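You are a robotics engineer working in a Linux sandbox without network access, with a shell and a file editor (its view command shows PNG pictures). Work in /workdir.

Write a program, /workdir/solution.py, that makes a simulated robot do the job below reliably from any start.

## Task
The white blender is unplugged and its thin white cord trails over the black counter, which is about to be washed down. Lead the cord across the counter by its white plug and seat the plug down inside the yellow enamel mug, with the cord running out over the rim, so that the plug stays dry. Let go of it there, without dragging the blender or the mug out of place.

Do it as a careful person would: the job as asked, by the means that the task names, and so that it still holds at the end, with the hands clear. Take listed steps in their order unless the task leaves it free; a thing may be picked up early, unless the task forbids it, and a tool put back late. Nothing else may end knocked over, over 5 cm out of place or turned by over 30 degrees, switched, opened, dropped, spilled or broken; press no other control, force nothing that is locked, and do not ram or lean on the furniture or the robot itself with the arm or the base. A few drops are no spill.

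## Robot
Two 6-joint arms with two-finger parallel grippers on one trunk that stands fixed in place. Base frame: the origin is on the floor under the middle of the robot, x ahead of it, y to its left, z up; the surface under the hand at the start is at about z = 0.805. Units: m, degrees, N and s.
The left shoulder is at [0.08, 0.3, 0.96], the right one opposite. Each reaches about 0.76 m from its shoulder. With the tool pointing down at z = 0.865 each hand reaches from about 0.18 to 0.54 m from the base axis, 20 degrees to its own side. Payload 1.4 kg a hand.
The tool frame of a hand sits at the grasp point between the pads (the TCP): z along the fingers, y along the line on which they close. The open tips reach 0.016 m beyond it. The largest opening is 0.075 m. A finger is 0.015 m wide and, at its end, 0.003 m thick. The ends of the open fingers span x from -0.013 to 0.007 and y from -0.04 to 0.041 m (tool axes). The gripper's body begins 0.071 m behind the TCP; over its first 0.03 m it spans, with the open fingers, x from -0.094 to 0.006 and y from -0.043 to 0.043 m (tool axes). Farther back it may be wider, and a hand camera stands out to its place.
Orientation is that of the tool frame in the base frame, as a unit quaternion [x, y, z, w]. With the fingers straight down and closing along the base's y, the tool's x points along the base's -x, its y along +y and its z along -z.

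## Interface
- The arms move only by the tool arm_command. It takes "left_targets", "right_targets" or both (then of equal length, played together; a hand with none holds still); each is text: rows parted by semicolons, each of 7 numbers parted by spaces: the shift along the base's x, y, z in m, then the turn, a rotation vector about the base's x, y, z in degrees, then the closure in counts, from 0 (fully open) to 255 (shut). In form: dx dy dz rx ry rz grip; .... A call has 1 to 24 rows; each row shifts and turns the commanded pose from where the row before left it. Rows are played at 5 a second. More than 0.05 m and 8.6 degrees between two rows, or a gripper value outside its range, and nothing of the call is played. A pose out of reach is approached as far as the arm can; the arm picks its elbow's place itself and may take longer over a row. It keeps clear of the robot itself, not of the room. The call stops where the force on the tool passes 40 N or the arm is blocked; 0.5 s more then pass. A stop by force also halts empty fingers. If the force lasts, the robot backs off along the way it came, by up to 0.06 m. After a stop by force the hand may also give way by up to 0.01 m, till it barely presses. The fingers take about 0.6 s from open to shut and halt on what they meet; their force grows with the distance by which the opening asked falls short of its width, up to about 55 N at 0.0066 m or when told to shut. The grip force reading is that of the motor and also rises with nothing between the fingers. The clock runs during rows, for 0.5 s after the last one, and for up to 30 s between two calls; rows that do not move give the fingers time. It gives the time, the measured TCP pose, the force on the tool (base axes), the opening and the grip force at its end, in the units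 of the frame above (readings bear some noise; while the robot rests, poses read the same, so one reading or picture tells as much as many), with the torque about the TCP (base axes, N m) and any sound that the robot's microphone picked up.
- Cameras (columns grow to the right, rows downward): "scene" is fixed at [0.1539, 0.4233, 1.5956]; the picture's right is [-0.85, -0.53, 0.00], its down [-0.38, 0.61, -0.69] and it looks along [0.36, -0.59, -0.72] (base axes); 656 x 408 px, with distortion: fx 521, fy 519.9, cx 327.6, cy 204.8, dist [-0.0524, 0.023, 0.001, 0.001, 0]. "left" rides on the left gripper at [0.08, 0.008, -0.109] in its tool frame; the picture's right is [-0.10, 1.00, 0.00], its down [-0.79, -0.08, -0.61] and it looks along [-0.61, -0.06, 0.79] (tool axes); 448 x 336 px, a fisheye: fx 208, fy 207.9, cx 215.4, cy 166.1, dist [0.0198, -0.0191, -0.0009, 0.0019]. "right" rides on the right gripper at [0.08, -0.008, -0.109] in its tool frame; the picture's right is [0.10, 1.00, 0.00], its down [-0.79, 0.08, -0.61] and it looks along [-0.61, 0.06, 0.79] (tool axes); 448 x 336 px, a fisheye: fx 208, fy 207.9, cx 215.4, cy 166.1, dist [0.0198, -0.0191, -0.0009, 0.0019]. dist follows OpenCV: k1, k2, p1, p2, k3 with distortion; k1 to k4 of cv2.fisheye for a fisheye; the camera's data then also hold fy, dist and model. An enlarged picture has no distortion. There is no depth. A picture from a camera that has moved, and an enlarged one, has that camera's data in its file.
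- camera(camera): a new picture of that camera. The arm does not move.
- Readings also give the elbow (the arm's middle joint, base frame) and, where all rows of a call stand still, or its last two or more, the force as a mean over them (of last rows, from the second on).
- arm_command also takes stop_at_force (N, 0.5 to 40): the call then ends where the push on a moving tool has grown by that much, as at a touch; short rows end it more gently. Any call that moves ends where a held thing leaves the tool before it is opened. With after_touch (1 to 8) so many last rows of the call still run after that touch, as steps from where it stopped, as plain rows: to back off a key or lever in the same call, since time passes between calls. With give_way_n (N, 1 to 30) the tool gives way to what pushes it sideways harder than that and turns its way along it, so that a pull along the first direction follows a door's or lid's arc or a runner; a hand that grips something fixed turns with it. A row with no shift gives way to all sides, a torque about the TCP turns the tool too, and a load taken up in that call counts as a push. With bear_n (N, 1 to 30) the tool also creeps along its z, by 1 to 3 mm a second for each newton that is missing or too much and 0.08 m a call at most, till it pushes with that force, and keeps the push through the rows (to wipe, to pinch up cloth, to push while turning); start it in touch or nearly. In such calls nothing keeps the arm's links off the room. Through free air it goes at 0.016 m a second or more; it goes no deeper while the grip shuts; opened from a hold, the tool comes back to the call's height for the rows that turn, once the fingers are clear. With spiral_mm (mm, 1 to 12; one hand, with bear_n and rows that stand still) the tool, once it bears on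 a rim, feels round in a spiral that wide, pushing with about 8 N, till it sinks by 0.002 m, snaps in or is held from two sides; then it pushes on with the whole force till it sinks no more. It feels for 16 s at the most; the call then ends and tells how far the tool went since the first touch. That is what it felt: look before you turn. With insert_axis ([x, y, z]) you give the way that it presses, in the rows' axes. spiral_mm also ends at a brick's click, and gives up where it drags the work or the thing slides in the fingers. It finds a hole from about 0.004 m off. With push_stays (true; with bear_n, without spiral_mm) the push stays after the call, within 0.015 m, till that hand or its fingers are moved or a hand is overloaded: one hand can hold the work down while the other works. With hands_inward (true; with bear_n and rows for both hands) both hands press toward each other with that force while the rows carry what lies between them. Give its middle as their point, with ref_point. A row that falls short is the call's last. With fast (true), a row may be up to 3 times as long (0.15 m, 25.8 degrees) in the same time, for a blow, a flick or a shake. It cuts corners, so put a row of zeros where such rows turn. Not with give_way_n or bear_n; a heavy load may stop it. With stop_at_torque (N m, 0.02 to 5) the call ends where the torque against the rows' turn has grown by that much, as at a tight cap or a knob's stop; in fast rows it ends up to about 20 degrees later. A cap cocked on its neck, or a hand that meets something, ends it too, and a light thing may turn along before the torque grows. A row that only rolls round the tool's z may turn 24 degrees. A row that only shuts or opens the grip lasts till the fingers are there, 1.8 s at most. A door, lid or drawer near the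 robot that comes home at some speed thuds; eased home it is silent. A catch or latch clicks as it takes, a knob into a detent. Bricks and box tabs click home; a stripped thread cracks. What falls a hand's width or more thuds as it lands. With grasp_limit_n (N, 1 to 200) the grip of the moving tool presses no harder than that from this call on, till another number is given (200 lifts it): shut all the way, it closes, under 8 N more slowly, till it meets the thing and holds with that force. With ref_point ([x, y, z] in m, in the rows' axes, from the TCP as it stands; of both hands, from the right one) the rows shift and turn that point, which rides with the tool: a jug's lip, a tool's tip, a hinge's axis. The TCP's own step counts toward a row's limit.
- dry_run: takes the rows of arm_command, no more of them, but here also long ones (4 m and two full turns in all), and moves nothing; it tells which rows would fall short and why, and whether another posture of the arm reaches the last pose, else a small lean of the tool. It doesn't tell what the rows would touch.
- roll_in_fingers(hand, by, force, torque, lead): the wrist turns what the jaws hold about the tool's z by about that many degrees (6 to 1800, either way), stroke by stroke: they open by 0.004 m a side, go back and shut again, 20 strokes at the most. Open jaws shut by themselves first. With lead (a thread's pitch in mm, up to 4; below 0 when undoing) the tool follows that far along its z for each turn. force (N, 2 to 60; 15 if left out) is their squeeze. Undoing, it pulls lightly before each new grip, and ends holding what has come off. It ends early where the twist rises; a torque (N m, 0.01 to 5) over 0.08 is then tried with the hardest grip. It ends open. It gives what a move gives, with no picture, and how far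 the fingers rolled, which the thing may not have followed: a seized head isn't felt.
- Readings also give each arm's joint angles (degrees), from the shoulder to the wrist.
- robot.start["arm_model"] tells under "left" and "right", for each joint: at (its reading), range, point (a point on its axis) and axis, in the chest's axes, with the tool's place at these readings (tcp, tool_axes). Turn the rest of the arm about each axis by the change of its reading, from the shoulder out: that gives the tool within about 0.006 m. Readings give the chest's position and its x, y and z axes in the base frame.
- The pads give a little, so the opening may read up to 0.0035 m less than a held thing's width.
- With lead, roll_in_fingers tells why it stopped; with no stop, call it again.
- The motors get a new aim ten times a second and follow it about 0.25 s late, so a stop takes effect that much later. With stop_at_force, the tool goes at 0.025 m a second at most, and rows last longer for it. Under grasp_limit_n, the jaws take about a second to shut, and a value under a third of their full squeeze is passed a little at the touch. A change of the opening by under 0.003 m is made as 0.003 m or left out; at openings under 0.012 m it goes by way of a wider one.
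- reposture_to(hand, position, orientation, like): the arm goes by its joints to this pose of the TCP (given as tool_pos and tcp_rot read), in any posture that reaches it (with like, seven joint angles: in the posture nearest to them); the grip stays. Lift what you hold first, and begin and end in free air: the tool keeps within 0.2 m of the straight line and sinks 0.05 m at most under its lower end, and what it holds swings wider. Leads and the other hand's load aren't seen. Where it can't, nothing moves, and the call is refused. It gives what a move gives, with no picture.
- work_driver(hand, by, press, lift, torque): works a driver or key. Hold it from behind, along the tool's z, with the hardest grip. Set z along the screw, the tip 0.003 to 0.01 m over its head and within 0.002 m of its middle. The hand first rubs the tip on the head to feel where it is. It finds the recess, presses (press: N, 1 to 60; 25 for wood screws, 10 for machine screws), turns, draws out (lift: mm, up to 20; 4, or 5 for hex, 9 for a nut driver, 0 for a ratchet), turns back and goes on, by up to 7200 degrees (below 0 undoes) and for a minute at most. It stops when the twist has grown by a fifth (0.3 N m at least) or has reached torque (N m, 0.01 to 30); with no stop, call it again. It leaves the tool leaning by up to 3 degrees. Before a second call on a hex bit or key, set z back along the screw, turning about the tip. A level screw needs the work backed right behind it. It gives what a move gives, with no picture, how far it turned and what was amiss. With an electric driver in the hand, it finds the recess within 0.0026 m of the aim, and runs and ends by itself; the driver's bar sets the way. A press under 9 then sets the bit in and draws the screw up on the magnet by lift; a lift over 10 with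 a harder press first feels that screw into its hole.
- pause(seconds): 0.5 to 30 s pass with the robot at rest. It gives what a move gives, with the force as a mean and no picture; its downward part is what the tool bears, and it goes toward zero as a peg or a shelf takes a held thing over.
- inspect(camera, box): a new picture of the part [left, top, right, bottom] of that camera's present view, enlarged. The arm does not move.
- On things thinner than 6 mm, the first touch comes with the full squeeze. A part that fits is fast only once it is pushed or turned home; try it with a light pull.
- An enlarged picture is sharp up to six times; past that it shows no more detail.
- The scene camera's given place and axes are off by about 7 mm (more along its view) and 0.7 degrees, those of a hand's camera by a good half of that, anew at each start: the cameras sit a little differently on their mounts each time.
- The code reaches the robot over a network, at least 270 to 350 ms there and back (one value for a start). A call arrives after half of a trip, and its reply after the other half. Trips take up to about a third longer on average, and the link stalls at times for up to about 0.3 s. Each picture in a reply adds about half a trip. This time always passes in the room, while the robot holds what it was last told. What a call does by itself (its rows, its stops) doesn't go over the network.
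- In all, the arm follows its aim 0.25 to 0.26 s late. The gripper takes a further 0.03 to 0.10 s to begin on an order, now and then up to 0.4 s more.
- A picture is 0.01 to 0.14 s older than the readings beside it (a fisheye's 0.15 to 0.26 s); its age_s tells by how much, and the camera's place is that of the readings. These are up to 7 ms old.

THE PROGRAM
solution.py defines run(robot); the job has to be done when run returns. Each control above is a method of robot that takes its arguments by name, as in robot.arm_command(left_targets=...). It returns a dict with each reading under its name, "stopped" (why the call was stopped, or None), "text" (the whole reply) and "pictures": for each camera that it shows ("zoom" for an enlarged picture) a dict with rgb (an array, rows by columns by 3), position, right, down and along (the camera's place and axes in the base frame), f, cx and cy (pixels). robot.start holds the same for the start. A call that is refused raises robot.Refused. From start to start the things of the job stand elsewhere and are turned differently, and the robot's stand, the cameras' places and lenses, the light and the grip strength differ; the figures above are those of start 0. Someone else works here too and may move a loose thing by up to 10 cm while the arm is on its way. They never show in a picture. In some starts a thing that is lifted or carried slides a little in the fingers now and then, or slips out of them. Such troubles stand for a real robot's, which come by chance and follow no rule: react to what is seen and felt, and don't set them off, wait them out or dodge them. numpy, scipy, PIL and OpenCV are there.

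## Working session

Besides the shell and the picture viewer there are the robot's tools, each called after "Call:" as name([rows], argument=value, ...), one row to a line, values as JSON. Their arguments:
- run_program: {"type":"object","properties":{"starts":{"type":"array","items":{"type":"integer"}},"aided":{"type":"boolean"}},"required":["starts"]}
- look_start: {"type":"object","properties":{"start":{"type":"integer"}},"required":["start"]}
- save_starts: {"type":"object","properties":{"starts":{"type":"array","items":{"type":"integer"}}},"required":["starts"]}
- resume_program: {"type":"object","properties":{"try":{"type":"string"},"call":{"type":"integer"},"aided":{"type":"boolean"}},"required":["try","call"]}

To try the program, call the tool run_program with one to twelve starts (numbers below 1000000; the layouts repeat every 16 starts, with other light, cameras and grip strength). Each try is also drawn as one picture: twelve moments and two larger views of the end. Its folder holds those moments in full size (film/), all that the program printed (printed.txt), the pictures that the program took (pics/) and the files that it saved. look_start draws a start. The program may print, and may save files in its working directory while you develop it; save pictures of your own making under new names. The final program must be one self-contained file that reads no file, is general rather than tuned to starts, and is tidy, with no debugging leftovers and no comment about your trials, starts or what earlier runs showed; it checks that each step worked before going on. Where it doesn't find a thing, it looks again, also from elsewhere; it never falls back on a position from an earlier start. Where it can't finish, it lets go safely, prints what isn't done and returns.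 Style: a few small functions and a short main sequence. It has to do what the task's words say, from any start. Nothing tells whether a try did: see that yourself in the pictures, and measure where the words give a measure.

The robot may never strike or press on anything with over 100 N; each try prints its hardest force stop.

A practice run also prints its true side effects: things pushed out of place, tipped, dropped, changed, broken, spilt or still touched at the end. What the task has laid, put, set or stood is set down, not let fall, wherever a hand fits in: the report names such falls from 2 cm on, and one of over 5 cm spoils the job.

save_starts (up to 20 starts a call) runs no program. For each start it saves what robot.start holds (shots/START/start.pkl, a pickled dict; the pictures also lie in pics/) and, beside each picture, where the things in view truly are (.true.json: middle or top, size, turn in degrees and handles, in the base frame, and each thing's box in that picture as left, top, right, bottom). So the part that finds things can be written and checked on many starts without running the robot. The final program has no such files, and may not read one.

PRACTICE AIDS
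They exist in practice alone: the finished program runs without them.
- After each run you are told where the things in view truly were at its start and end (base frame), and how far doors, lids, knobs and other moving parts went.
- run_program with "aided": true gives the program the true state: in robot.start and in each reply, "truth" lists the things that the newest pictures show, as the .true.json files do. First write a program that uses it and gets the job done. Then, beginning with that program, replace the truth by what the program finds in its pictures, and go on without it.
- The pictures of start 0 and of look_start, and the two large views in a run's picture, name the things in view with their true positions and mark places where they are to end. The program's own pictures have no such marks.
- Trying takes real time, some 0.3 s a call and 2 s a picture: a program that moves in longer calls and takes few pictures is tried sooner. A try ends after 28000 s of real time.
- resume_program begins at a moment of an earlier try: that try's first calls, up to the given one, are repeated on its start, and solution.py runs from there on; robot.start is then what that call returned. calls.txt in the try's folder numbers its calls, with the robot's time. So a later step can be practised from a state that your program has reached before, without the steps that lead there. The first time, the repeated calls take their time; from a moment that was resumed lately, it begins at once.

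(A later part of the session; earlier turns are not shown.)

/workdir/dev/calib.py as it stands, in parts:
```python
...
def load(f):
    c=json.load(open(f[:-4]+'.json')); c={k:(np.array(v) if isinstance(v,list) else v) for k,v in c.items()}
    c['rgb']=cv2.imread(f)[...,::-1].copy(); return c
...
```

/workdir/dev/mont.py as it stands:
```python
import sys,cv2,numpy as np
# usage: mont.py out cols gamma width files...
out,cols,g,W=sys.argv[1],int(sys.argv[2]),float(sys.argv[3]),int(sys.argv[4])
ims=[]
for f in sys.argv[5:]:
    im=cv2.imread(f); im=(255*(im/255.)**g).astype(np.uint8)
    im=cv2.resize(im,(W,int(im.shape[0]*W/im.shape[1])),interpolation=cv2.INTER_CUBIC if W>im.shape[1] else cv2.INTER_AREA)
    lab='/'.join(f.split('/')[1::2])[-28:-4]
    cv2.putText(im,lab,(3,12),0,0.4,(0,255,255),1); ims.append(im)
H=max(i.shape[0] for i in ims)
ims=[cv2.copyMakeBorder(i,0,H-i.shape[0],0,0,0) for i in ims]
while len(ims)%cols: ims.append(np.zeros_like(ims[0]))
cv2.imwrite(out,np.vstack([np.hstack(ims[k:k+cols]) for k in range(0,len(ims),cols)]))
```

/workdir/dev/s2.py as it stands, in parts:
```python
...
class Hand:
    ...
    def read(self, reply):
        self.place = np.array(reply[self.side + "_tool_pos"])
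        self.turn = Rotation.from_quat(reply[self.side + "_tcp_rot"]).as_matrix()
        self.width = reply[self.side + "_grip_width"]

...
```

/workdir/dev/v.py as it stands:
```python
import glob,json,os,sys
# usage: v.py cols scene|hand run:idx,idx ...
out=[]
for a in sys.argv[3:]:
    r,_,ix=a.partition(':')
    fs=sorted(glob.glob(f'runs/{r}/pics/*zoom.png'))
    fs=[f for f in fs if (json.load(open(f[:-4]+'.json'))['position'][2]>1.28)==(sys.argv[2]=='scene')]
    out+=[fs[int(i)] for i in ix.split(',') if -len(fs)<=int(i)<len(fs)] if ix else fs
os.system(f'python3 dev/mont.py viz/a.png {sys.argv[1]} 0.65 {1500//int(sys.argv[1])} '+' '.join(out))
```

Call:
run_program(starts=[1006,1007,1008,1009,1010,1011,1012,1013,1014,1015,1016,1017])

```text
start 1006: the program ran to its end; ended at 93 s after 57 calls; force stops 0; side effects: none; picture: runs/033_start1006/film.png
truly, at the start (base frame, m): blender plug middle [0.6, -0.103, 0.822], turned 95.0 degrees; enamel mug middle [0.527, 0.13, 0.845], turned 8.0 degrees; corner cupboard door bolt middle [0.422, 0.26, 0.657], slid to 0.0 (shut 0.0, open 0.03); slice of bread middle [0.499, -0.52, 0.825]; slice of bread middle [0.499, -0.52, 0.812]; corner cupboard latch middle [0.42, 0.183, 0.604], turned to -0.0 degrees (shut 0.0, open 90.0); coffee maker switch middle [0.75, 0.264, 0.821], turned to -12.0 degrees (shut -12.0, open 12.0); aluminium beaker middle [0.57, -0.635, 0.86], turned -90.0 degrees; sandwich press switch middle [0.679, -0.58, 0.833], turned to -7.0 degrees (shut -7.0, open 7.0); coffee carafe middle [0.812, 0.261, 0.904], turned -144.0 degrees; sandwich press plate middle [0.793, -0.47, 0.898], turned to -0.0 degrees (shut 0.0, open 100.0); blender dial middle [0.753,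 0.051, 0.872], turned to 0.0 degrees (shut 0.0, open 100.0)
truly, at the end (base frame, m): blender plug middle [0.509, 0.144, 0.851], turned -146.0 degrees; enamel mug middle [0.528, 0.133, 0.845], turned 0.0 degrees; slice of bread middle [0.499, -0.52, 0.825]; slice of bread middle [0.499, -0.52, 0.812]; aluminium beaker middle [0.57, -0.635, 0.86], turned -90.0 degrees; aluminium beaker middle [0.56, -0.72, 0.86], turned -90.0 degrees; sandwich press switch middle [0.679, -0.58, 0.833], turned to -7.0 degrees (shut -7.0, open 7.0)
truly, parts that move: corner cupboard door bolt slides from 0 (shut) to 30 (open) mm: 0 at the start, 0 to 0 on the way, 0 at the end; corner cupboard latch turns from 0 (shut) to 90 (open) degrees: -0 at the start, -0 to -0 on the way, -0 at the end; coffee maker switch turns from -12 (shut) to 12 (open) degrees: -12 at the start, -12 to -12 on the way, -12 at the end; sandwich press switch turns from -7 (shut) to 7 (open) degrees: -7 at the start, -7 to -7 on the way, -7 at the end; sandwich press plate turns from 0 (shut) to 100 (open) degrees: -0 at the start, -0 to -0 on the way, -0 at the end; blender dial turns from 0 (shut) to 100 (open) degrees: 0 at the start, 0 to 0 on the way, 0 at the end; blender rotor turns from 0 (shut) to 360 (open) degrees: 0 at the start, 0 to 0 on the way, 0 at the end; coffee maker lid turns from 0 (shut) to 93 (open) degrees: -0 at the start, -0 to -0 on the way, -0 at the end
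The plug is in the mug.

start 1007: the program ran to its end; ended at 92 s after 57 calls; force stops 0; side effects: none; picture: runs/033_start1007/film.png
truly, at the start (base frame, m): blender plug middle [0.6, -0.053, 0.822], turned 95.0 degrees; enamel mug middle [0.488, 0.057, 0.845], turned -129.0 degrees; slice of bread middle [0.499, -0.47, 0.825]; slice of bread middle [0.499, -0.47, 0.812]; corner cupboard door bolt middle [0.422, 0.31, 0.657], slid to 0.0 (shut 0.0, open 0.03); corner cupboard latch middle [0.42, 0.233, 0.604], turned to -0.0 degrees (shut 0.0, open 90.0); aluminium beaker middle [0.57, -0.585, 0.86], turned -90.0 degrees; coffee maker switch middle [0.75, 0.314, 0.821], turned to -12.0 degrees (shut -12.0, open 12.0); sandwich press switch middle [0.679, -0.53, 0.833], turned to -7.0 degrees (shut -7.0, open 7.0); aluminium beaker middle [0.56, -0.67, 0.86], turned -90.0 degrees; blender dial middle [0.753, 0.101, 0.872], turned to 0.0 degrees (shut 0.0, open 100.0); sandwich press plate middle [0.793, -0.42, 0.898], turned to -0.0 degrees (shut 0.0, open 100.0); coffee carafe middle [0.812, 0.311, 0.904], turned -144.0 degrees; sandwich press middle [0.816, -0.42, 0.839], turned -90.0 degrees
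truly, at the end (base frame, m): blender plug middle [0.496, 0.085, 0.855], turned -134.0 degrees; enamel mug middle [0.487, 0.062, 0.845], turned -134.0 degrees; slice of bread middle [0.499, -0.47, 0.825]; slice of bread middle [0.499, -0.47, 0.812]; aluminium beaker middle [0.57, -0.585, 0.86], turned -90.0 degrees; aluminium beaker middle [0.56, -0.67, 0.86], turned -90.0 degrees; sandwich press switch middle [0.679, -0.53, 0.833], turned to -7.0 degrees (shut -7.0, open 7.0)
truly, parts that move: corner cupboard door bolt slides from 0 (shut) to 30 (open) mm: 0 at the start, 0 to 0 on the way, 0 at the end; corner cupboard latch turns from 0 (shut) to 90 (open) degrees: -0 at the start, -0 to -0 on the way, -0 at the end; coffee maker switch turns from -12 (shut) to 12 (open) degrees: -12 at the start, -12 to -12 on the way, -12 at the end; sandwich press switch turns from -7 (shut) to 7 (open) degrees: -7 at the start, -7 to -7 on the way, -7 at the end; blender dial turns from 0 (shut) to 100 (open) degrees: 0 at the start, 0 to 0 on the way, 0 at the end; sandwich press plate turns from 0 (shut) to 100 (open) degrees: -0 at the start, -0 to -0 on the way, -0 at the end; blender rotor turns from 0 (shut) to 360 (open) degrees: 0 at the start, 0 to 0 on the way, 0 at the end; coffee maker lid turns from 0 (shut) to 93 (open) degrees: -0 at the start, -0 to -0 on the way, -0 at the end
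The plug is in the mug.

start 1008: the program ran to its end; ended at 97 s after 57 calls; force stops 0; side effects: none; picture: runs/033_start1008/film.png
truly, at the start (base frame, m): blender plug middle [0.55, -0.153, 0.822], turned 95.0 degrees; enamel mug middle [0.559, 0.07, 0.845], turned 51.0 degrees; corner cupboard door bolt middle [0.372, 0.21, 0.657], slid to 0.0 (shut 0.0, open 0.03); slice of bread middle [0.449, -0.57, 0.825]; slice of bread middle [0.449, -0.57, 0.812]; coffee maker switch middle [0.7, 0.214, 0.821], turned to -12.0 degrees (shut -12.0, open 12.0); corner cupboard latch middle [0.37, 0.133, 0.604], turned to -0.0 degrees (shut 0.0, open 90.0); coffee carafe middle [0.762, 0.211, 0.904], turned -144.0 degrees; aluminium beaker middle [0.52, -0.685, 0.86], turned -90.0 degrees; sandwich press switch middle [0.629, -0.63, 0.833], turned to -7.0 degrees (shut -7.0, open 7.0); blender cord middle [0.79, -0.208, 0.815]; sandwich press plate middle [0.743, -0.52, 0.898], turned to -0.0 degrees (shut 0.0, open 100.0); big water bottle middle [0.795, 0.447, 0.982], turned -84.0 degrees; blender dial middle [0.703, 0.001, 0.872], turned to 0.0 degrees (shut 0.0, open 100.0); sandwich press middle [0.766, -0.52, 0.839], turned -90.0 degrees; coffee maker middle [0.81, 0.229, 0.955], turned -82.0 degrees
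truly, at the end (base frame, m): blender plug middle [0.552, 0.074, 0.853], turned -162.0 degrees; enamel mug middle [0.563, 0.073, 0.845], turned 47.0 degrees; slice of bread middle [0.449, -0.57, 0.825]; slice of bread middle [0.449, -0.57, 0.812]; aluminium beaker middle [0.52, -0.685, 0.86], turned -90.0 degrees; sandwich press switch middle [0.629, -0.63, 0.833], turned to -7.0 degrees (shut -7.0, open 7.0); lid middle [0.795, 0.447, 1.155], turned -84.0 degrees; sandwich press plate middle [0.743, -0.52, 0.898], turned to -0.0 degrees (shut 0.0, open 100.0)
truly, parts that move: corner cupboard door bolt slides from 0 (shut) to 30 (open) mm: 0 at the start, 0 to 0 on the way, 0 at the end; coffee maker switch turns from -12 (shut) to 12 (open) degrees: -12 at the start, -12 to -12 on the way, -12 at the end; corner cupboard latch turns from 0 (shut) to 90 (open) degrees: -0 at the start, -0 to -0 on the way, -0 at the end; sandwich press switch turns from -7 (shut) to 7 (open) degrees: -7 at the start, -7 to -7 on the way, -7 at the end; sandwich press plate turns from 0 (shut) to 100 (open) degrees: -0 at the start, -0 to -0 on the way, -0 at the end; blender dial turns from 0 (shut) to 100 (open) degrees: 0 at the start, 0 to 0 on the way, 0 at the end; blender rotor turns from 0 (shut) to 360 (open) degrees: 0 at the start, 0 to 0 on the way, 0 at the end; coffee maker lid turns from 0 (shut) to 93 (open) degrees: -0 at the start, -0 to -0 on the way, -0 at the end
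The plug is in the mug.

start 1009: the program ran to its end; ended at 92 s after 57 calls; force stops 0; side effects: none; picture: runs/033_start1009/film.png
truly, at the start (base frame, m): blender plug middle [0.6, -0.103, 0.822], turned 95.0 degrees; enamel mug middle [0.55, 0.195, 0.845], turned 24.0 degrees; corner cupboard door bolt middle [0.422, 0.26, 0.657], slid to 0.0 (shut 0.0, open 0.03); slice of bread middle [0.499, -0.52, 0.825]; slice of bread middle [0.499, -0.52, 0.812]; corner cupboard latch middle [0.42, 0.183, 0.604], turned to -0.0 degrees (shut 0.0, open 90.0); coffee maker switch middle [0.75, 0.264, 0.821], turned to -12.0 degrees (shut -12.0, open 12.0); aluminium beaker middle [0.57, -0.635, 0.86], turned -90.0 degrees; sandwich press switch middle [0.679, -0.58, 0.833], turned to -7.0 degrees (shut -7.0, open 7.0); coffee carafe middle [0.812, 0.261, 0.904], turned -144.0 degrees; sandwich press plate middle [0.793, -0.47, 0.898], turned to -0.0 degrees (shut 0.0, open 100.0); blender dial middle [0.753, 0.051, 0.872], turned to 0.0 degrees (shut 0.0, open 100.0); sandwich press middle [0.816, -0.47, 0.839], turned -90.0 degrees; aluminium beaker middle [0.56, -0.72, 0.86], turned -90.0 degrees
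truly, at the end (base frame, m): blender plug middle [0.533, 0.205, 0.844], turned -161.0 degrees; enamel mug middle [0.553, 0.196, 0.845], turned 14.0 degrees; slice of bread middle [0.499, -0.52, 0.825]; slice of bread middle [0.499, -0.52, 0.812]; aluminium beaker middle [0.57, -0.635, 0.86], turned -90.0 degrees; aluminium beaker middle [0.56, -0.72, 0.86], turned -90.0 degrees; sandwich press switch middle [0.679, -0.58, 0.833], turned to -7.0 degrees (shut -7.0, open 7.0)
truly, parts that move: corner cupboard door bolt slides from 0 (shut) to 30 (open) mm: 0 at the start, 0 to 0 on the way, 0 at the end; corner cupboard latch turns from 0 (shut) to 90 (open) degrees: -0 at the start, -0 to -0 on the way, -0 at the end; coffee maker switch turns from -12 (shut) to 12 (open) degrees: -12 at the start, -12 to -12 on the way, -12 at the end; sandwich press switch turns from -7 (shut) to 7 (open) degrees: -7 at the start, -7 to -7 on the way, -7 at the end; sandwich press plate turns from 0 (shut) to 100 (open) degrees: -0 at the start, -0 to -0 on the way, -0 at the end; blender dial turns from 0 (shut) to 100 (open) degrees: 0 at the start, 0 to 0 on the way, 0 at the end; blender rotor turns from 0 (shut) to 360 (open) degrees: 0 at the start, 0 to 0 on the way, 0 at the end; coffee maker lid turns from 0 (shut) to 93 (open) degrees: -0 at the start, -0 to -0 on the way, -0 at the end
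The plug is in the mug.

start 1010: the program ran to its end; ended at 95 s after 57 calls; force stops 0; side effects: none; picture: runs/033_start1010/film.png
truly, at the start (base frame, m): blender plug middle [0.6, -0.153, 0.822], turned 95.0 degrees; enamel mug middle [0.484, 0.075, 0.845], turned 158.0 degrees; corner cupboard door bolt middle [0.422, 0.21, 0.657], slid to 0.0 (shut 0.0, open 0.03); slice of bread middle [0.499, -0.57, 0.825]; slice of bread middle [0.499, -0.57, 0.812]; corner cupboard latch middle [0.42, 0.133, 0.604], turned to -0.0 degrees (shut 0.0, open 90.0); coffee maker switch middle [0.75, 0.214, 0.821], turned to -12.0 degrees (shut -12.0, open 12.0); aluminium beaker middle [0.57, -0.685, 0.86], turned -90.0 degrees; coffee carafe middle [0.812, 0.211, 0.904], turned -144.0 degrees; sandwich press switch middle [0.679, -0.63, 0.833], turned to -7.0 degrees (shut -7.0, open 7.0); sandwich press plate middle [0.793, -0.52, 0.898], turned to -0.0 degrees (shut 0.0, open 100.0)
truly, at the end (base frame, m): blender plug middle [0.494, 0.082, 0.847], turned -148.0 degrees; enamel mug middle [0.486, 0.079, 0.845], turned 154.0 degrees; slice of bread middle [0.499, -0.57, 0.825]; slice of bread middle [0.499, -0.57, 0.812]; aluminium beaker middle [0.57, -0.685, 0.86], turned -90.0 degrees
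truly, parts that move: corner cupboard door bolt slides from 0 (shut) to 30 (open) mm: 0 at the start, 0 to 0 on the way, 0 at the end; corner cupboard latch turns from 0 (shut) to 90 (open) degrees: -0 at the start, -0 to -0 on the way, -0 at the end; coffee maker switch turns from -12 (shut) to 12 (open) degrees: -12 at the start, -12 to -12 on the way, -12 at the end; sandwich press switch turns from -7 (shut) to 7 (open) degrees: -7 at the start, -7 to -7 on the way, -7 at the end; sandwich press plate turns from 0 (shut) to 100 (open) degrees: -0 at the start, -0 to -0 on the way, -0 at the end; blender dial turns from 0 (shut) to 100 (open) degrees: 0 at the start, 0 to 0 on the way, 0 at the end; blender rotor turns from 0 (shut) to 360 (open) degrees: 0 at the start, 0 to 0 on the way, 0 at the end; coffee maker lid turns from 0 (shut) to 93 (open) degrees: -0 at the start, -0 to -0 on the way, -0 at the end
The plug is in the mug.

start 1011: the program ran to its end; ended at 96 s after 57 calls; force stops 0; side effects: none; picture: runs/033_start1011/film.png
truly, at the start (base frame, m): blender plug middle [0.65, -0.053, 0.822], turned 106.0 degrees; enamel mug middle [0.637, 0.114, 0.845], turned 82.0 degrees; slice of bread middle [0.549, -0.47, 0.825]; slice of bread middle [0.549, -0.47, 0.812]; corner cupboard door bolt middle [0.472, 0.31, 0.657], slid to 0.0 (shut 0.0, open 0.03); corner cupboard latch middle [0.47, 0.233, 0.604], turned to -0.0 degrees (shut 0.0, open 90.0); aluminium beaker middle [0.62, -0.585, 0.86], turned -90.0 degrees; sandwich press switch middle [0.729, -0.53, 0.833], turned to -7.0 degrees (shut -7.0, open 7.0); coffee maker switch middle [0.8, 0.314, 0.821], turned to -12.0 degrees (shut -12.0, open 12.0);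 aluminium beaker middle [0.61, -0.67, 0.86], turned -90.0 degrees
truly, at the end (base frame, m): blender plug middle [0.636, 0.113, 0.851], turned -160.0 degrees; enamel mug middle [0.638, 0.117, 0.845], turned 77.0 degrees; slice of bread middle [0.549, -0.47, 0.825]; slice of bread middle [0.549, -0.47, 0.812]; aluminium beaker middle [0.62, -0.585, 0.86], turned -90.0 degrees; aluminium beaker middle [0.61, -0.67, 0.86], turned -90.0 degrees
truly, parts that move: corner cupboard door bolt slides from 0 (shut) to 30 (open) mm: 0 at the start, 0 to 0 on the way, 0 at the end; corner cupboard latch turns from 0 (shut) to 90 (open) degrees: -0 at the start, -0 to -0 on the way, -0 at the end; sandwich press switch turns from -7 (shut) to 7 (open) degrees: -7 at the start, -7 to -7 on the way, -7 at the end; coffee maker switch turns from -12 (shut) to 12 (open) degrees: -12 at the start, -12 to -12 on the way, -12 at the end; blender dial turns from 0 (shut) to 100 (open) degrees: 0 at the start, 0 to 0 on the way, 0 at the end; blender rotor turns from 0 (shut) to 360 (open) degrees: 0 at the start, 0 to 0 on the way, 0 at the end; sandwich press plate turns from 0 (shut) to 100 (open) degrees: -0 at the start, -0 to -0 on the way, -0 at the end; coffee maker lid turns from 0 (shut) to 93 (open) degrees: -0 at the start, -0 to -0 on the way, -0 at the end
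The plug is in the mug.

start 1012: the program ran to its end; ended at 93 s after 57 calls; force stops 0; side effects: none; picture: runs/033_start1012/film.png
truly, at the start (base frame, m): blender plug middle [0.55, -0.103, 0.822], turned 95.0 degrees; enamel mug middle [0.464, 0.153, 0.845], turned -41.0 degrees; corner cupboard door bolt middle [0.372, 0.26, 0.657], slid to 0.0 (shut 0.0, open 0.03); slice of bread middle [0.449, -0.52, 0.825]; slice of bread middle [0.449, -0.52, 0.812]; corner cupboard latch middle [0.37, 0.183, 0.604], turned to -0.0 degrees (shut 0.0, open 90.0); coffee maker switch middle [0.7, 0.264, 0.821], turned to -12.0 degrees (shut -12.0, open 12.0); aluminium beaker middle [0.52, -0.635, 0.86], turned -90.0 degrees; sandwich press switch middle [0.629, -0.58, 0.833], turned to -7.0 degrees (shut -7.0, open 7.0); coffee carafe middle [0.762, 0.261, 0.904], turned -144.0 degrees; sandwich press plate middle [0.743, -0.47, 0.898], turned to -0.0 degrees (shut 0.0, open 100.0); blender dial middle [0.703, 0.051, 0.872], turned to 0.0 degrees (shut 0.0, open 100.0); sandwich press middle [0.766, -0.47, 0.839], turned -90.0 degrees; blender cord middle [0.79, -0.158, 0.815]; aluminium beaker middle [0.51, -0.72, 0.86], turned -90.0 degrees; coffee maker middle [0.81, 0.279, 0.955], turned -82.0 degrees
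truly, at the end (base frame, m): blender plug middle [0.45, 0.183, 0.85], turned -150.0 degrees; enamel mug middle [0.464, 0.158, 0.845], turned -51.0 degrees; slice of bread middle [0.449, -0.52, 0.825]; slice of bread middle [0.449, -0.52, 0.812]; aluminium beaker middle [0.52, -0.635, 0.86], turned -90.0 degrees; sandwich press switch middle [0.629, -0.58, 0.833], turned to -7.0 degrees (shut -7.0, open 7.0); aluminium beaker middle [0.51, -0.72, 0.86], turned -90.0 degrees; sandwich press plate middle [0.743, -0.47, 0.898], turned to -0.0 degrees (shut 0.0, open 100.0); lid middle [0.795, 0.497, 1.155], turned -84.0 degrees
truly, parts that move: corner cupboard door bolt slides from 0 (shut) to 30 (open) mm: 0 at the start, 0 to 0 on the way, 0 at the end; corner cupboard latch turns from 0 (shut) to 90 (open) degrees: -0 at the start, -0 to -0 on the way, -0 at the end; coffee maker switch turns from -12 (shut) to 12 (open) degrees: -12 at the start, -12 to -12 on the way, -12 at the end; sandwich press switch turns from -7 (shut) to 7 (open) degrees: -7 at the start, -7 to -7 on the way, -7 at the end; sandwich press plate turns from 0 (shut) to 100 (open) degrees: -0 at the start, -0 to -0 on the way, -0 at the end; blender dial turns from 0 (shut) to 100 (open) degrees: 0 at the start, 0 to 0 on the way, 0 at the end; blender rotor turns from 0 (shut) to 360 (open) degrees: 0 at the start, 0 to 0 on the way, 0 at the end; coffee maker lid turns from 0 (shut) to 93 (open) degrees: -0 at the start, -0 to -0 on the way, -0 at the end
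The plug is in the mug.

start 1013: the program ran to its end; ended at 92 s after 57 calls; force stops 0; side effects: none; picture: runs/033_start1013/film.png
truly, at the start (base frame, m): blender plug middle [0.6, -0.103, 0.822], turned 95.0 degrees; enamel mug middle [0.507, 0.136, 0.845], turned 72.0 degrees; corner cupboard door bolt middle [0.422, 0.26, 0.657], slid to 0.0 (shut 0.0, open 0.03); slice of bread middle [0.499, -0.52, 0.825]; slice of bread middle [0.499, -0.52, 0.812]; corner cupboard latch middle [0.42, 0.183, 0.604], turned to -0.0 degrees (shut 0.0, open 90.0); coffee maker switch middle [0.75, 0.264, 0.821], turned to -12.0 degrees (shut -12.0, open 12.0); aluminium beaker middle [0.57, -0.635, 0.86], turned -90.0 degrees; sandwich press switch middle [0.679, -0.58, 0.833], turned to -7.0 degrees (shut -7.0, open 7.0); coffee carafe middle [0.812, 0.261, 0.904], turned -144.0 degrees; sandwich press plate middle [0.793, -0.47, 0.898], turned to -0.0 degrees (shut 0.0, open 100.0); blender dial middle [0.753, 0.051, 0.872], turned to 0.0 degrees (shut 0.0, open 100.0); sandwich press middle [0.816, -0.47, 0.839], turned -90.0 degrees
truly, at the end (base frame, m): blender plug middle [0.497, 0.134, 0.849], turned -147.0 degrees; enamel mug middle [0.508, 0.138, 0.845], turned 68.0 degrees; slice of bread middle [0.499, -0.52, 0.825]; slice of bread middle [0.499, -0.52, 0.812]; aluminium beaker middle [0.57, -0.635, 0.86], turned -90.0 degrees; aluminium beaker middle [0.56, -0.72, 0.86], turned -90.0 degrees; sandwich press switch middle [0.679, -0.58, 0.833], turned to -7.0 degrees (shut -7.0, open 7.0)
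truly, parts that move: corner cupboard door bolt slides from 0 (shut) to 30 (open) mm: 0 at the start, 0 to 0 on the way, 0 at the end; corner cupboard latch turns from 0 (shut) to 90 (open) degrees: -0 at the start, -0 to -0 on the way, -0 at the end; coffee maker switch turns from -12 (shut) to 12 (open) degrees: -12 at the start, -12 to -12 on the way, -12 at the end; sandwich press switch turns from -7 (shut) to 7 (open) degrees: -7 at the start, -7 to -7 on the way, -7 at the end; sandwich press plate turns from 0 (shut) to 100 (open) degrees: -0 at the start, -0 to -0 on the way, -0 at the end; blender dial turns from 0 (shut) to 100 (open) degrees: 0 at the start, 0 to 0 on the way, 0 at the end; blender rotor turns from 0 (shut) to 360 (open) degrees: 0 at the start, 0 to 0 on the way, 0 at the end; coffee maker lid turns from 0 (shut) to 93 (open) degrees: -0 at the start, -0 to -0 on the way, -0 at the end
The plug is in the mug.

start 1014: the program ran to its end; ended at 97 s after 60 calls; force stops 0; side effects: none; picture: runs/033_start1014/film.png
truly, at the start (base frame, m): blender plug middle [0.65, -0.053, 0.822], turned 95.0 degrees; enamel mug middle [0.569, 0.177, 0.845], turned 3.0 degrees; slice of bread middle [0.549, -0.47, 0.825]; corner cupboard door bolt middle [0.472, 0.31, 0.657], slid to 0.0 (shut 0.0, open 0.03); slice of bread middle [0.549, -0.47, 0.812]; corner cupboard latch middle [0.47, 0.233, 0.604], turned to -0.0 degrees (shut 0.0, open 90.0); aluminium beaker middle [0.62, -0.585, 0.86], turned -90.0 degrees; coffee maker switch middle [0.8, 0.314, 0.821], turned to -12.0 degrees (shut -12.0, open 12.0); sandwich press switch middle [0.729, -0.53, 0.833], turned to -7.0 degrees (shut -7.0, open 7.0); aluminium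 beaker middle [0.61, -0.67, 0.86], turned -90.0 degrees
truly, at the end (base frame, m): blender plug middle [0.55, 0.195, 0.851], turned -150.0 degrees; enamel mug middle [0.572, 0.179, 0.845], turned -11.0 degrees; slice of bread middle [0.549, -0.47, 0.825]; slice of bread middle [0.549, -0.47, 0.812]; aluminium beaker middle [0.62, -0.585, 0.86], turned -90.0 degrees; aluminium beaker middle [0.61, -0.67, 0.86], turned -90.0 degrees
truly, parts that move: corner cupboard door bolt slides from 0 (shut) to 30 (open) mm: 0 at the start, 0 to 0 on the way, 0 at the end; corner cupboard latch turns from 0 (shut) to 90 (open) degrees: -0 at the start, -0 to -0 on the way, -0 at the end; coffee maker switch turns from -12 (shut) to 12 (open) degrees: -12 at the start, -12 to -12 on the way, -12 at the end; sandwich press switch turns from -7 (shut) to 7 (open) degrees: -7 at the start, -7 to -7 on the way, -7 at the end; blender dial turns from 0 (shut) to 100 (open) degrees: 0 at the start, 0 to 0 on the way, 0 at the end; blender rotor turns from 0 (shut) to 360 (open) degrees: 0 at the start, 0 to 0 on the way, 0 at the end; sandwich press plate turns from 0 (shut) to 100 (open) degrees: -0 at the start, -0 to -0 on the way, -0 at the end; coffee maker lid turns from 0 (shut) to 93 (open) degrees: -0 at the start, -0 to -0 on the way, -0 at the end
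The plug is in the mug.

start 1015: the program ran to its end; ended at 97 s after 57 calls; force stops 0; side effects: none; picture: runs/033_start1015/film.png
truly, at the start (base frame, m): blender plug middle [0.6, -0.053, 0.822], turned 95.0 degrees; enamel mug middle [0.469, 0.164, 0.845], turned 153.0 degrees; slice of bread middle [0.499, -0.47, 0.825]; slice of bread middle [0.499, -0.47, 0.812]; corner cupboard door bolt middle [0.422, 0.31, 0.657], slid to 0.0 (shut 0.0, open 0.03); corner cupboard latch middle [0.42, 0.233, 0.604], turned to -0.0 degrees (shut 0.0, open 90.0); aluminium beaker middle [0.57, -0.585, 0.86], turned -90.0 degrees; coffee maker switch middle [0.75, 0.314, 0.821], turned to -12.0 degrees (shut -12.0, open 12.0); sandwich press switch middle [0.679, -0.53, 0.833], turned to -7.0 degrees (shut -7.0, open 7.0); aluminium beaker middle [0.56, -0.67, 0.86], turned -90.0 degrees; blender dial middle [0.753, 0.101, 0.872], turned to 0.0 degrees (shut 0.0, open 100.0); sandwich press plate middle [0.793, -0.42, 0.898], turned to -0.0 degrees (shut 0.0, open 100.0); coffee carafe middle [0.812, 0.311, 0.904], turned -144.0 degrees; sandwich press middle [0.816, -0.42, 0.839], turned -90.0 degrees
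truly, at the end (base frame, m): blender plug middle [0.48, 0.174, 0.848], turned -144.0 degrees; enamel mug middle [0.473, 0.173, 0.845], turned 145.0 degrees; slice of bread middle [0.499, -0.47, 0.825]; slice of bread middle [0.499, -0.47, 0.812]; aluminium beaker middle [0.57, -0.585, 0.86], turned -90.0 degrees; aluminium beaker middle [0.56, -0.67, 0.86], turned -90.0 degrees; sandwich press switch middle [0.679, -0.53, 0.833], turned to -7.0 degrees (shut -7.0, open 7.0)
truly, parts that move: corner cupboard door bolt slides from 0 (shut) to 30 (open) mm: 0 at the start, 0 to 0 on the way, 0 at the end; corner cupboard latch turns from 0 (shut) to 90 (open) degrees: -0 at the start, -0 to -0 on the way, -0 at the end; coffee maker switch turns from -12 (shut) to 12 (open) degrees: -12 at the start, -12 to -12 on the way, -12 at the end; sandwich press switch turns from -7 (shut) to 7 (open) degrees: -7 at the start, -7 to -7 on the way, -7 at the end; blender dial turns from 0 (shut) to 100 (open) degrees: 0 at the start, 0 to 0 on the way, 0 at the end; sandwich press plate turns from 0 (shut) to 100 (open) degrees: -0 at the start, -0 to -0 on the way, -0 at the end; blender rotor turns from 0 (shut) to 360 (open) degrees: 0 at the start, 0 to 0 on the way, 0 at the end; coffee maker lid turns from 0 (shut) to 93 (open) degrees: -0 at the start, -0 to -0 on the way, -0 at the end
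The plug is in the mug.

start 1016: the program ran to its end; ended at 94 s after 58 calls; force stops 0; side effects: none; picture: runs/033_start1016/film.png
truly, at the start (base frame, m): blender plug middle [0.55, -0.102, 0.822], turned -78.0 degrees; enamel mug middle [0.613, -0.001, 0.845], turned -134.0 degrees; slice of bread middle [0.449, -0.52, 0.825]; corner cupboard door bolt middle [0.372, 0.26, 0.657], slid to 0.0 (shut 0.0, open 0.03); slice of bread middle [0.449, -0.52, 0.812]; corner cupboard latch middle [0.37, 0.183, 0.604], turned to -0.0 degrees (shut 0.0, open 90.0); coffee maker switch middle [0.7, 0.264, 0.821], turned to -12.0 degrees (shut -12.0, open 12.0); aluminium beaker middle [0.52, -0.635, 0.86], turned -90.0 degrees; sandwich press switch middle [0.629, -0.58, 0.833], turned to -7.0 degrees (shut -7.0, open 7.0); coffee carafe middle [0.762, 0.261, 0.904], turned -144.0 degrees; sandwich press plate middle [0.743, -0.47, 0.898], turned to -0.0 degrees (shut 0.0, open 100.0); blender dial middle [0.703, 0.051, 0.872], turned to 0.0 degrees (shut 0.0, open 100.0); sandwich press middle [0.766, -0.47, 0.839], turned -90.0 degrees; aluminium beaker middle [0.51, -0.72, 0.86], turned -90.0 degrees; blender cord middle [0.71, -0.004, 0.831]; coffee maker middle [0.81, 0.279, 0.955], turned -82.0 degrees
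truly, at the end (base frame, m): blender plug middle [0.625, 0.003, 0.833], turned 156.0 degrees; enamel mug middle [0.613, -0.002, 0.845], turned -135.0 degrees; slice of bread middle [0.449, -0.52, 0.825]; slice of bread middle [0.449, -0.52, 0.812]; aluminium beaker middle [0.52, -0.635, 0.86], turned -90.0 degrees; aluminium beaker middle [0.51, -0.72, 0.86], turned -90.0 degrees; sandwich press switch middle [0.629, -0.58, 0.833], turned to -7.0 degrees (shut -7.0, open 7.0); sandwich press plate middle [0.743, -0.47, 0.898], turned to -0.0 degrees (shut 0.0, open 100.0); lid middle [0.795, 0.497, 1.155], turned -84.0 degrees
truly, parts that move: corner cupboard door bolt slides from 0 (shut) to 30 (open) mm: 0 at the start, 0 to 0 on the way, 0 at the end; corner cupboard latch turns from 0 (shut) to 90 (open) degrees: -0 at the start, -0 to -0 on the way, -0 at the end; coffee maker switch turns from -12 (shut) to 12 (open) degrees: -12 at the start, -12 to -12 on the way, -12 at the end; sandwich press switch turns from -7 (shut) to 7 (open) degrees: -7 at the start, -7 to -7 on the way, -7 at the end; sandwich press plate turns from 0 (shut) to 100 (open) degrees: -0 at the start, -0 to -0 on the way, -0 at the end; blender dial turns from 0 (shut) to 100 (open) degrees: 0 at the start, 0 to 0 on the way, 0 at the end; blender rotor turns from 0 (shut) to 360 (open) degrees: 0 at the start, 0 to 0 on the way, 0 at the end; coffee maker lid turns from 0 (shut) to 93 (open) degrees: -0 at the start, -0 to -0 on the way, -0 at the end
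The plug is in the mug.

start 1017: the program ran to its end; ended at 95 s after 59 calls; force stops 0; side effects: none; picture: runs/033_start1017/film.png
truly, at the start (base frame, m): blender plug middle [0.55, -0.053, 0.822], turned 95.0 degrees; enamel mug middle [0.533, 0.211, 0.845], turned -43.0 degrees; slice of bread middle [0.449, -0.47, 0.825]; slice of bread middle [0.449, -0.47, 0.812]; corner cupboard door bolt middle [0.372, 0.31, 0.657], slid to 0.0 (shut 0.0, open 0.03); corner cupboard latch middle [0.37, 0.233, 0.604], turned to -0.0 degrees (shut 0.0, open 90.0); coffee maker switch middle [0.7, 0.314, 0.821], turned to -12.0 degrees (shut -12.0, open 12.0); aluminium beaker middle [0.52, -0.585, 0.86], turned -90.0 degrees; sandwich press switch middle [0.629, -0.53, 0.833], turned to -7.0 degrees (shut -7.0, open 7.0); blender dial middle [0.703, 0.101, 0.872], turned to 0.0 degrees (shut 0.0, open 100.0); sandwich press plate middle [0.743, -0.42, 0.898], turned to -0.0 degrees (shut 0.0, open 100.0); coffee carafe middle [0.762, 0.311, 0.904], turned -144.0 degrees; sandwich press middle [0.766, -0.42, 0.839], turned -90.0 degrees; aluminium beaker middle [0.51, -0.67, 0.86], turned -90.0 degrees; coffee maker middle [0.81, 0.329, 0.955], turned -82.0 degrees; blender cord middle [0.79, -0.108, 0.815]
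truly, at the end (base frame, m): blender plug middle [0.521, 0.237, 0.847], turned -162.0 degrees; enamel mug middle [0.533, 0.213, 0.845], turned -46.0 degrees; slice of bread middle [0.449, -0.47, 0.825]; slice of bread middle [0.449, -0.47, 0.812]; aluminium beaker middle [0.52, -0.585, 0.86], turned -90.0 degrees; aluminium beaker middle [0.51, -0.67, 0.86], turned -90.0 degrees; sandwich press switch middle [0.629, -0.53, 0.833], turned to -7.0 degrees (shut -7.0, open 7.0); sandwich press plate middle [0.743, -0.42, 0.898], turned to -0.0 degrees (shut 0.0, open 100.0); corner cupboard door bolt middle [0.372, 0.31, 0.657], slid to 0.0 (shut 0.0, open 0.03); coffee maker switch middle [0.7, 0.314, 0.821], turned to -12.0 degrees (shut -12.0, open 12.0)
truly, parts that move: corner cupboard door bolt slides from 0 (shut) to 30 (open) mm: 0 at the start, 0 to 0 on the way, 0 at the end; corner cupboard latch turns from 0 (shut) to 90 (open) degrees: -0 at the start, -0 to -0 on the way, -0 at the end; coffee maker switch turns from -12 (shut) to 12 (open) degrees: -12 at the start, -12 to -12 on the way, -12 at the end; sandwich press switch turns from -7 (shut) to 7 (open) degrees: -7 at the start, -7 to -7 on the way, -7 at the end; blender dial turns from 0 (shut) to 100 (open) degrees: 0 at the start, 0 to 0 on the way, 0 at the end; sandwich press plate turns from 0 (shut) to 100 (open) degrees: -0 at the start, -0 to -0 on the way, -0 at the end; blender rotor turns from 0 (shut) to 360 (open) degrees: 0 at the start, 0 to 0 on the way, 0 at the end; coffee maker lid turns from 0 (shut) to 93 (open) degrees: -0 at the start, -0 to -0 on the way, -0 at the end
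The plug is in the mug.
```

```bash
cd /workdir && python3 dev/v.py 4 hand $(for s in 1006 1007 1008 1009 1010 1011 1012 1013 1014 1015 1016 1017; do echo 033_start$s:-1; done)
```

```text
(no output)
```

View /workdir/viz/a.png

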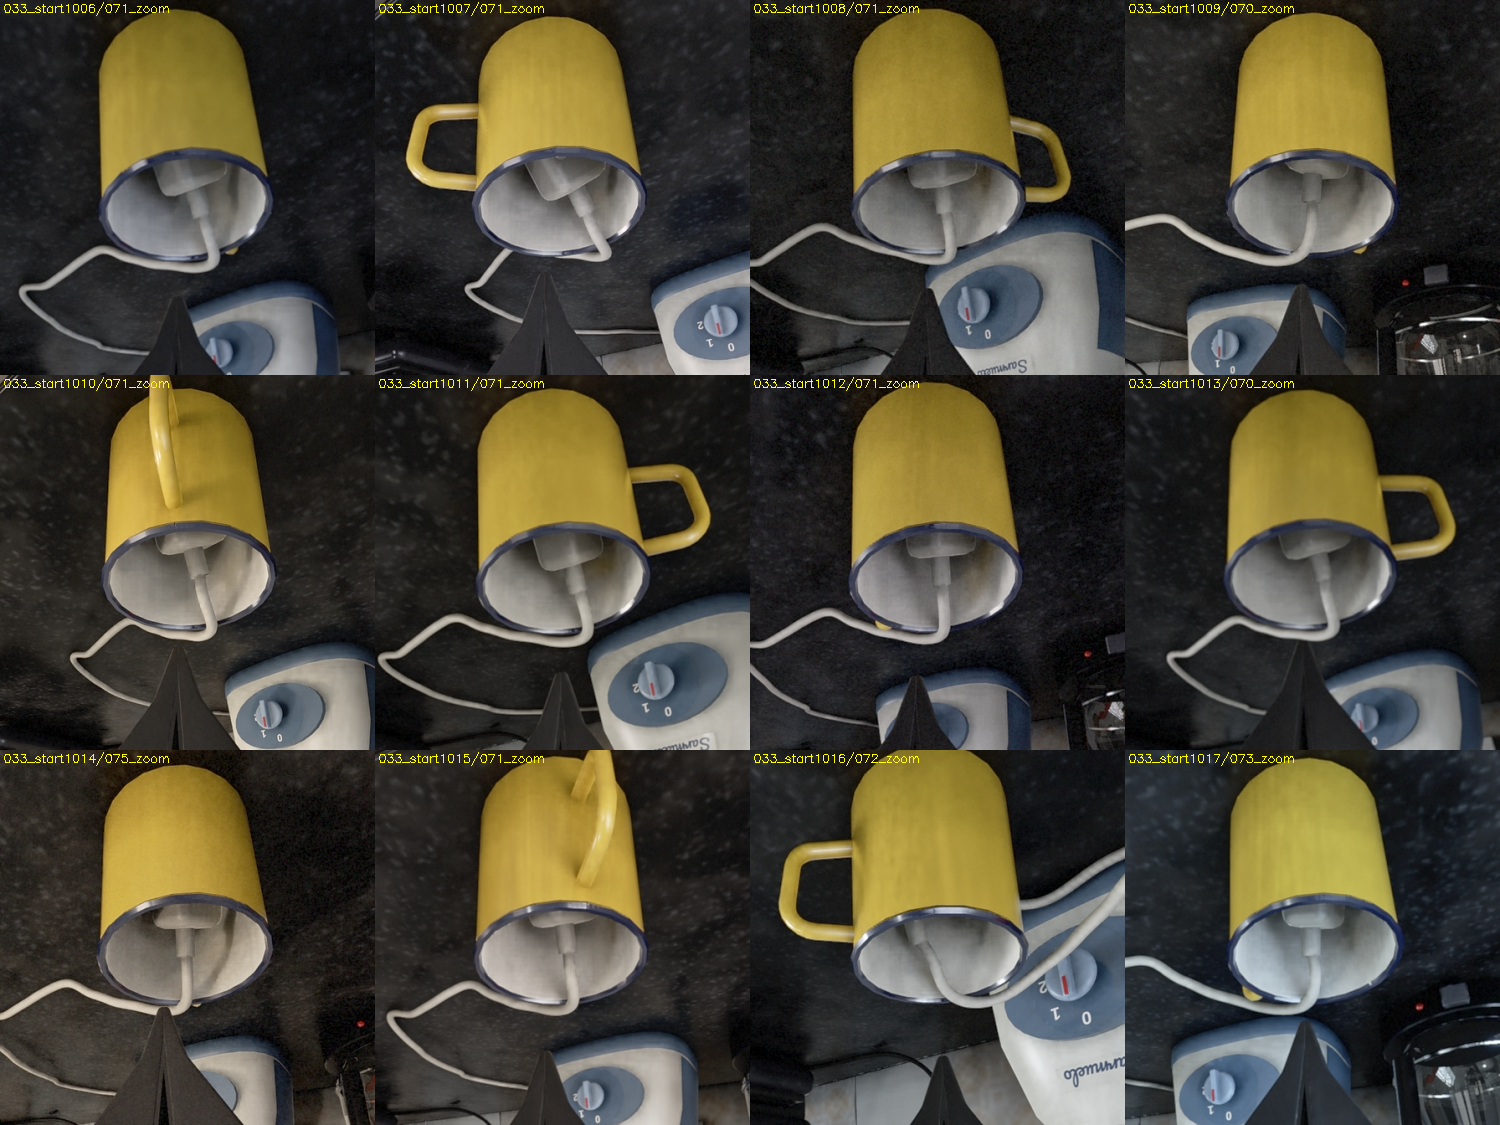

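View /workdir/runs/033_start1007/film.png

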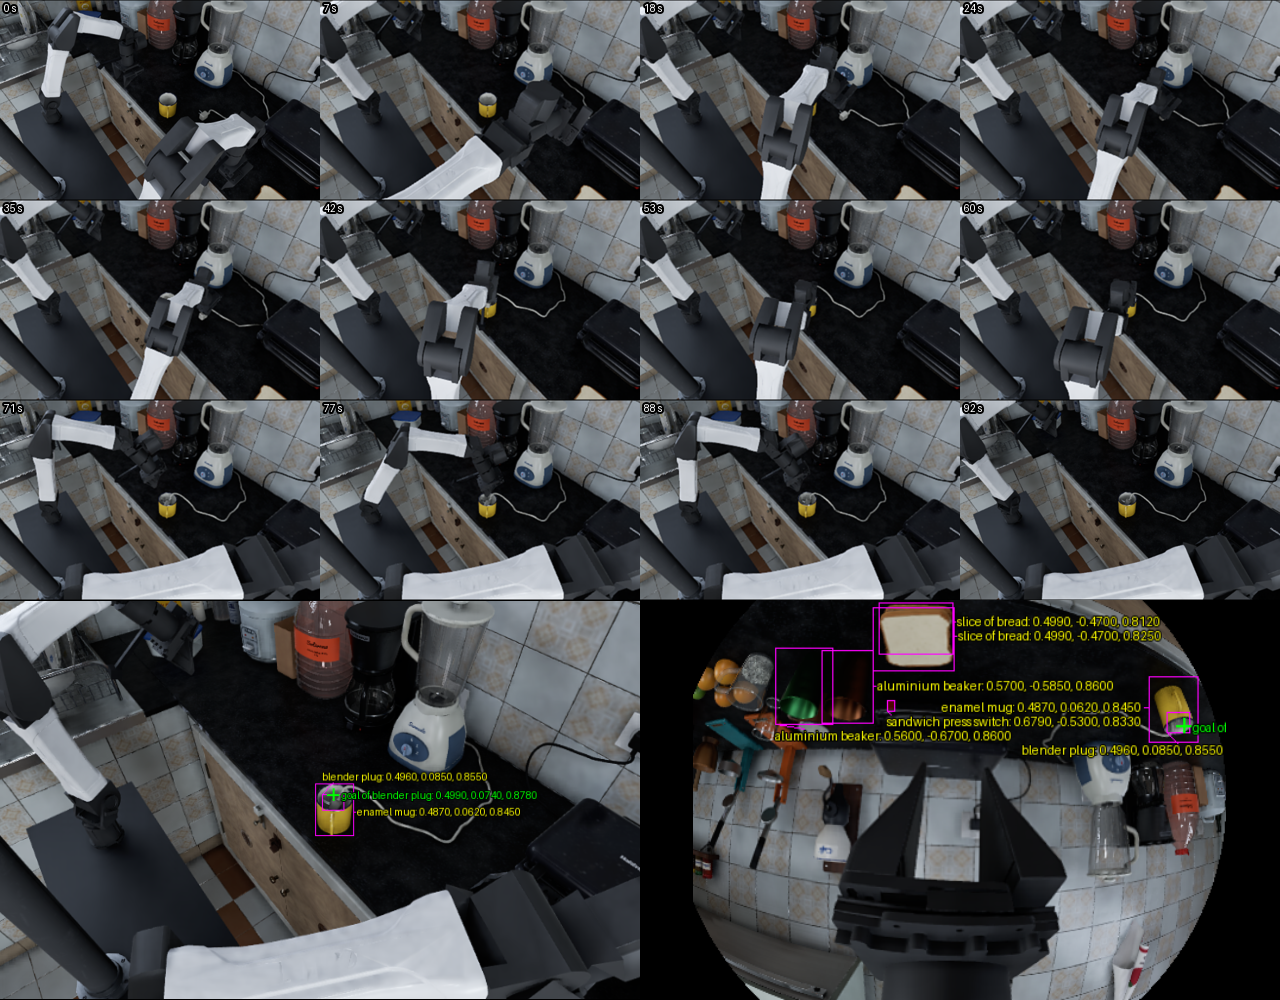

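```bash
cd /workdir && python3 - <<'E'
import cv2,numpy as np
ims=[]
for r in ['033_start1006','033_start1007','033_start1009','033_start1011','033_start1014','033_start1016','028_start310','030_start310']:
    im=cv2.imread(f'runs/{r}/film.png')[600:,:640]
    g=(im[...,1]>200)&(im[...,0]<90)&(im[...,2]<60)
    if g.sum()<20: c=im[150:230,250:640]*0
    else:
        v,u=np.nonzero(g); y=int(np.median(v)); x=max(0,min(u.min()-50,640-390)); c=im[y-40:y+40,x:x+390]
    c=cv2.resize(c,None,fx=1.9,fy=1.9,interpolation=cv2.INTER_CUBIC); cv2.putText(c,r,(2,14),0,0.5,(255,255,255),1); ims.append(c)
cv2.imwrite('viz/a.png',np.vstack([np.hstack(ims[k:k+2]) for k in range(0,8,2)]))
E
ls runs/033_start1007/film | tail -4; cat start0/pics/000_scene.json | head -c 600; ls shots/0/pics 2>/dev/null; python3 -c "
import json
t=json.load(open('shots/0/pics/000_scene.true.json'))
t=t if isinstance(t,list) else t.get('things',t)
print([x for x in t if 'plug' in str(x) and 'blender' in str(x) or 'mug' in str(x)])"
```

```text
08_71s.png
09_77s.png
10_88s.png
11_92s.png
{"position": [0.1539, 0.4233, 1.5956], "right": [-0.851, -0.5252, 0.0], "down": [-0.3794, 0.6148, -0.6914], "along": [0.3631, -0.5884, -0.7225], "f": 521.0, "cx": 327.6, "cy": 204.8, "fy": 519.9, "dist": [-0.0524, 0.023, 0.001, 0.001, 0], "model": "radial", "age_s": 0.112}000_left.json
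000_left.png
000_left.true.json
000_right.json
000_right.png
000_right.true.json
000_scene.json
000_scene.png
000_scene.true.json
[{'name': 'blender plug', 'centre': [0.55, -0.153, 0.822], 'size': [0.034, 0.036, 0.043], 'yaw': 95.0, 'tilt': 90, 'foot_top_z': [0.805, 0.839], 'box': [309, 209, 333, 234]}, {'name': 'enamel mug', 'centre': [0.559, 0.07, 0.845], 'size': [0.113, 0.078, 0.08], 'yaw': 51.0, 'tilt': 0, 'foot_top_z': [0.805, 0.885], 'box': [212, 258, 279, 323]}]
```

View /workdir/viz/a.png

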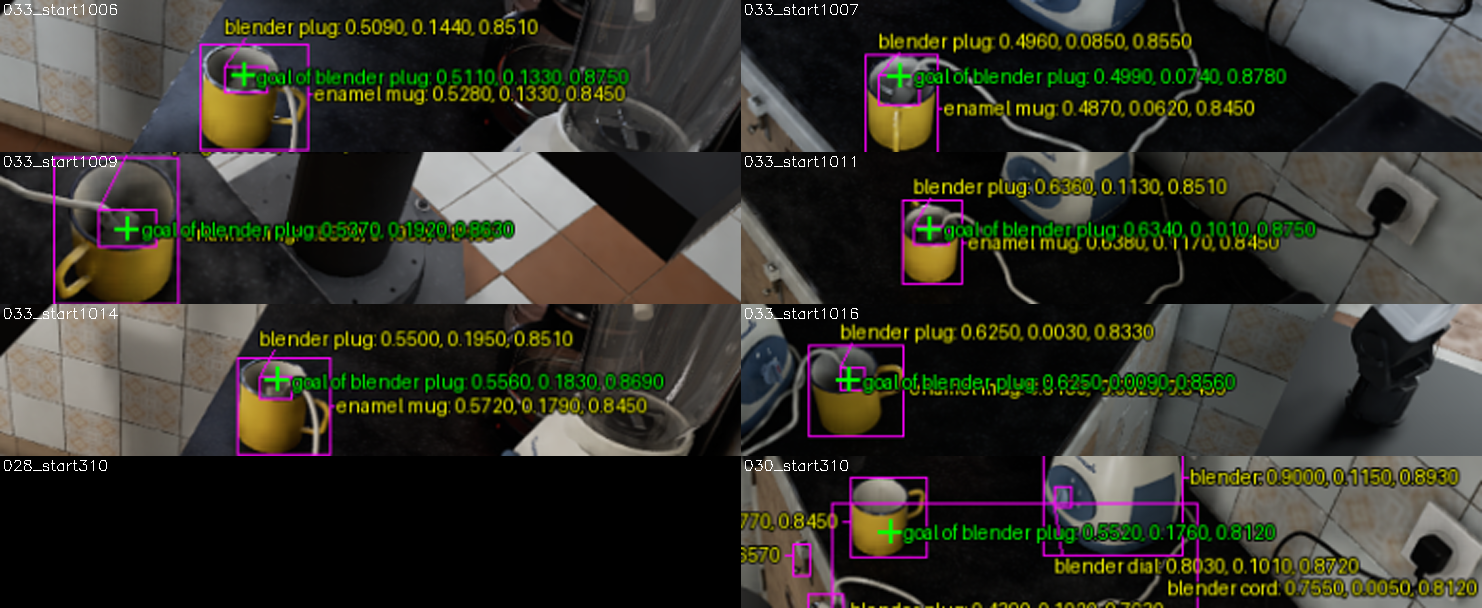

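```bash
cd /workdir && cat > dev/gm.py <<'E'
import cv2,numpy as np,sys
ims=[]
for r in sys.argv[1:]:
    full=cv2.imread(f'runs/{r}/film.png')[600:]
    c=None
    for im in (full[:,:640],full[:,640:]):
        g=(im[...,1]>200)&(im[...,0]<90)&(im[...,2]<60)
        if g.sum()>=150:
            v,u=np.nonzero(g); y=int(np.clip(np.median(v),40,360)); x=max(0,min(u.min()-30,640-330)); c=im[y-36:y+30,x:x+330]; break
    if c is None: c=np.zeros((66,330,3),np.uint8)
    c=cv2.resize(c,None,fx=2.2,fy=2.2,interpolation=cv2.INTER_CUBIC); cv2.putText(c,r,(2,c.shape[0]-6),0,0.5,(255,255,255),1); ims.append(c)
if len(ims)%2: ims.append(ims[0]*0)
cv2.imwrite('viz/a.png',np.vstack([np.hstack(ims[k:k+2]) for k in range(0,len(ims),2)]))
E
python3 - <<'E'
import glob,re
L=[]
for f in glob.glob('/workdir/runs/*/log.txt'):
    t=open(f).read(); m=re.findall(r'SNAP \w+ .*\| \(\[([-\d.]+), ([-\d.]+), ([-\d.]+)\], \[([-\d.]+), ([-\d.]+)\]',t)
    if m: L.append((float(m[-1][2]),f.split('/')[3]))
print(sorted(L,reverse=True)[:24])
E
ls runs | head -60 | tr '\n' ' '
```

```text
[(0.863, '012_start3'), (0.861, '020_start0'), (0.86, '025_start9'), (0.857, '032_start6'), (0.857, '019_start1'), (0.856, '026_start15'), (0.856, '024_start11'), (0.856, '023_start207'), (0.856, '020_start1'), (0.856, '019_start0'), (0.855, '031_start3'), (0.855, '025_start15'), (0.855, '024_start15'), (0.855, '017_start11'), (0.854, '025_start3'), (0.854, '023_start111'), (0.853, '031_start11'), (0.853, '027_start14'), (0.853, '026_start11'), (0.853, '025_start0'), (0.853, '024_start9'), (0.853, '023_start203'), (0.853, '017_start3'), (0.853, '017_start0')]
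002_start8 003_start2 004_start2 005_start0 006_start0 007_start0 007_start13 007_start5 007_start6 007_start8 007_start9 008_start0 009_start0 010_start0 010_start2 011_start2 012_start12 012_start13 012_start3 012_start8 013_start12 013_start3 014_start12 015_start12 015_start3 015_start6 015_start9 016_start13 017_start0 017_start1 017_start10 017_start11 017_start12 017_start3 018_start1 018_start10 019_start0 019_start1 019_start10 020_start0 020_start1 021_start0 021_start1 021_start4 022_start100 022_start101 022_start102 022_start103 022_start104 022_start105 022_start106 022_start107 022_start108 022_start109 023_start110 023_start111 023_start200 023_start201 023_start202 023_start203 
```

```bash
cd /workdir && python3 dev/gm.py 012_start3 020_start0 025_start9 032_start6 019_start1 026_start15 024_start11 023_start207 031_start3 028_start307 028_start309 033_start1008 028_start315 023_start111
```

```text
(no output)
```

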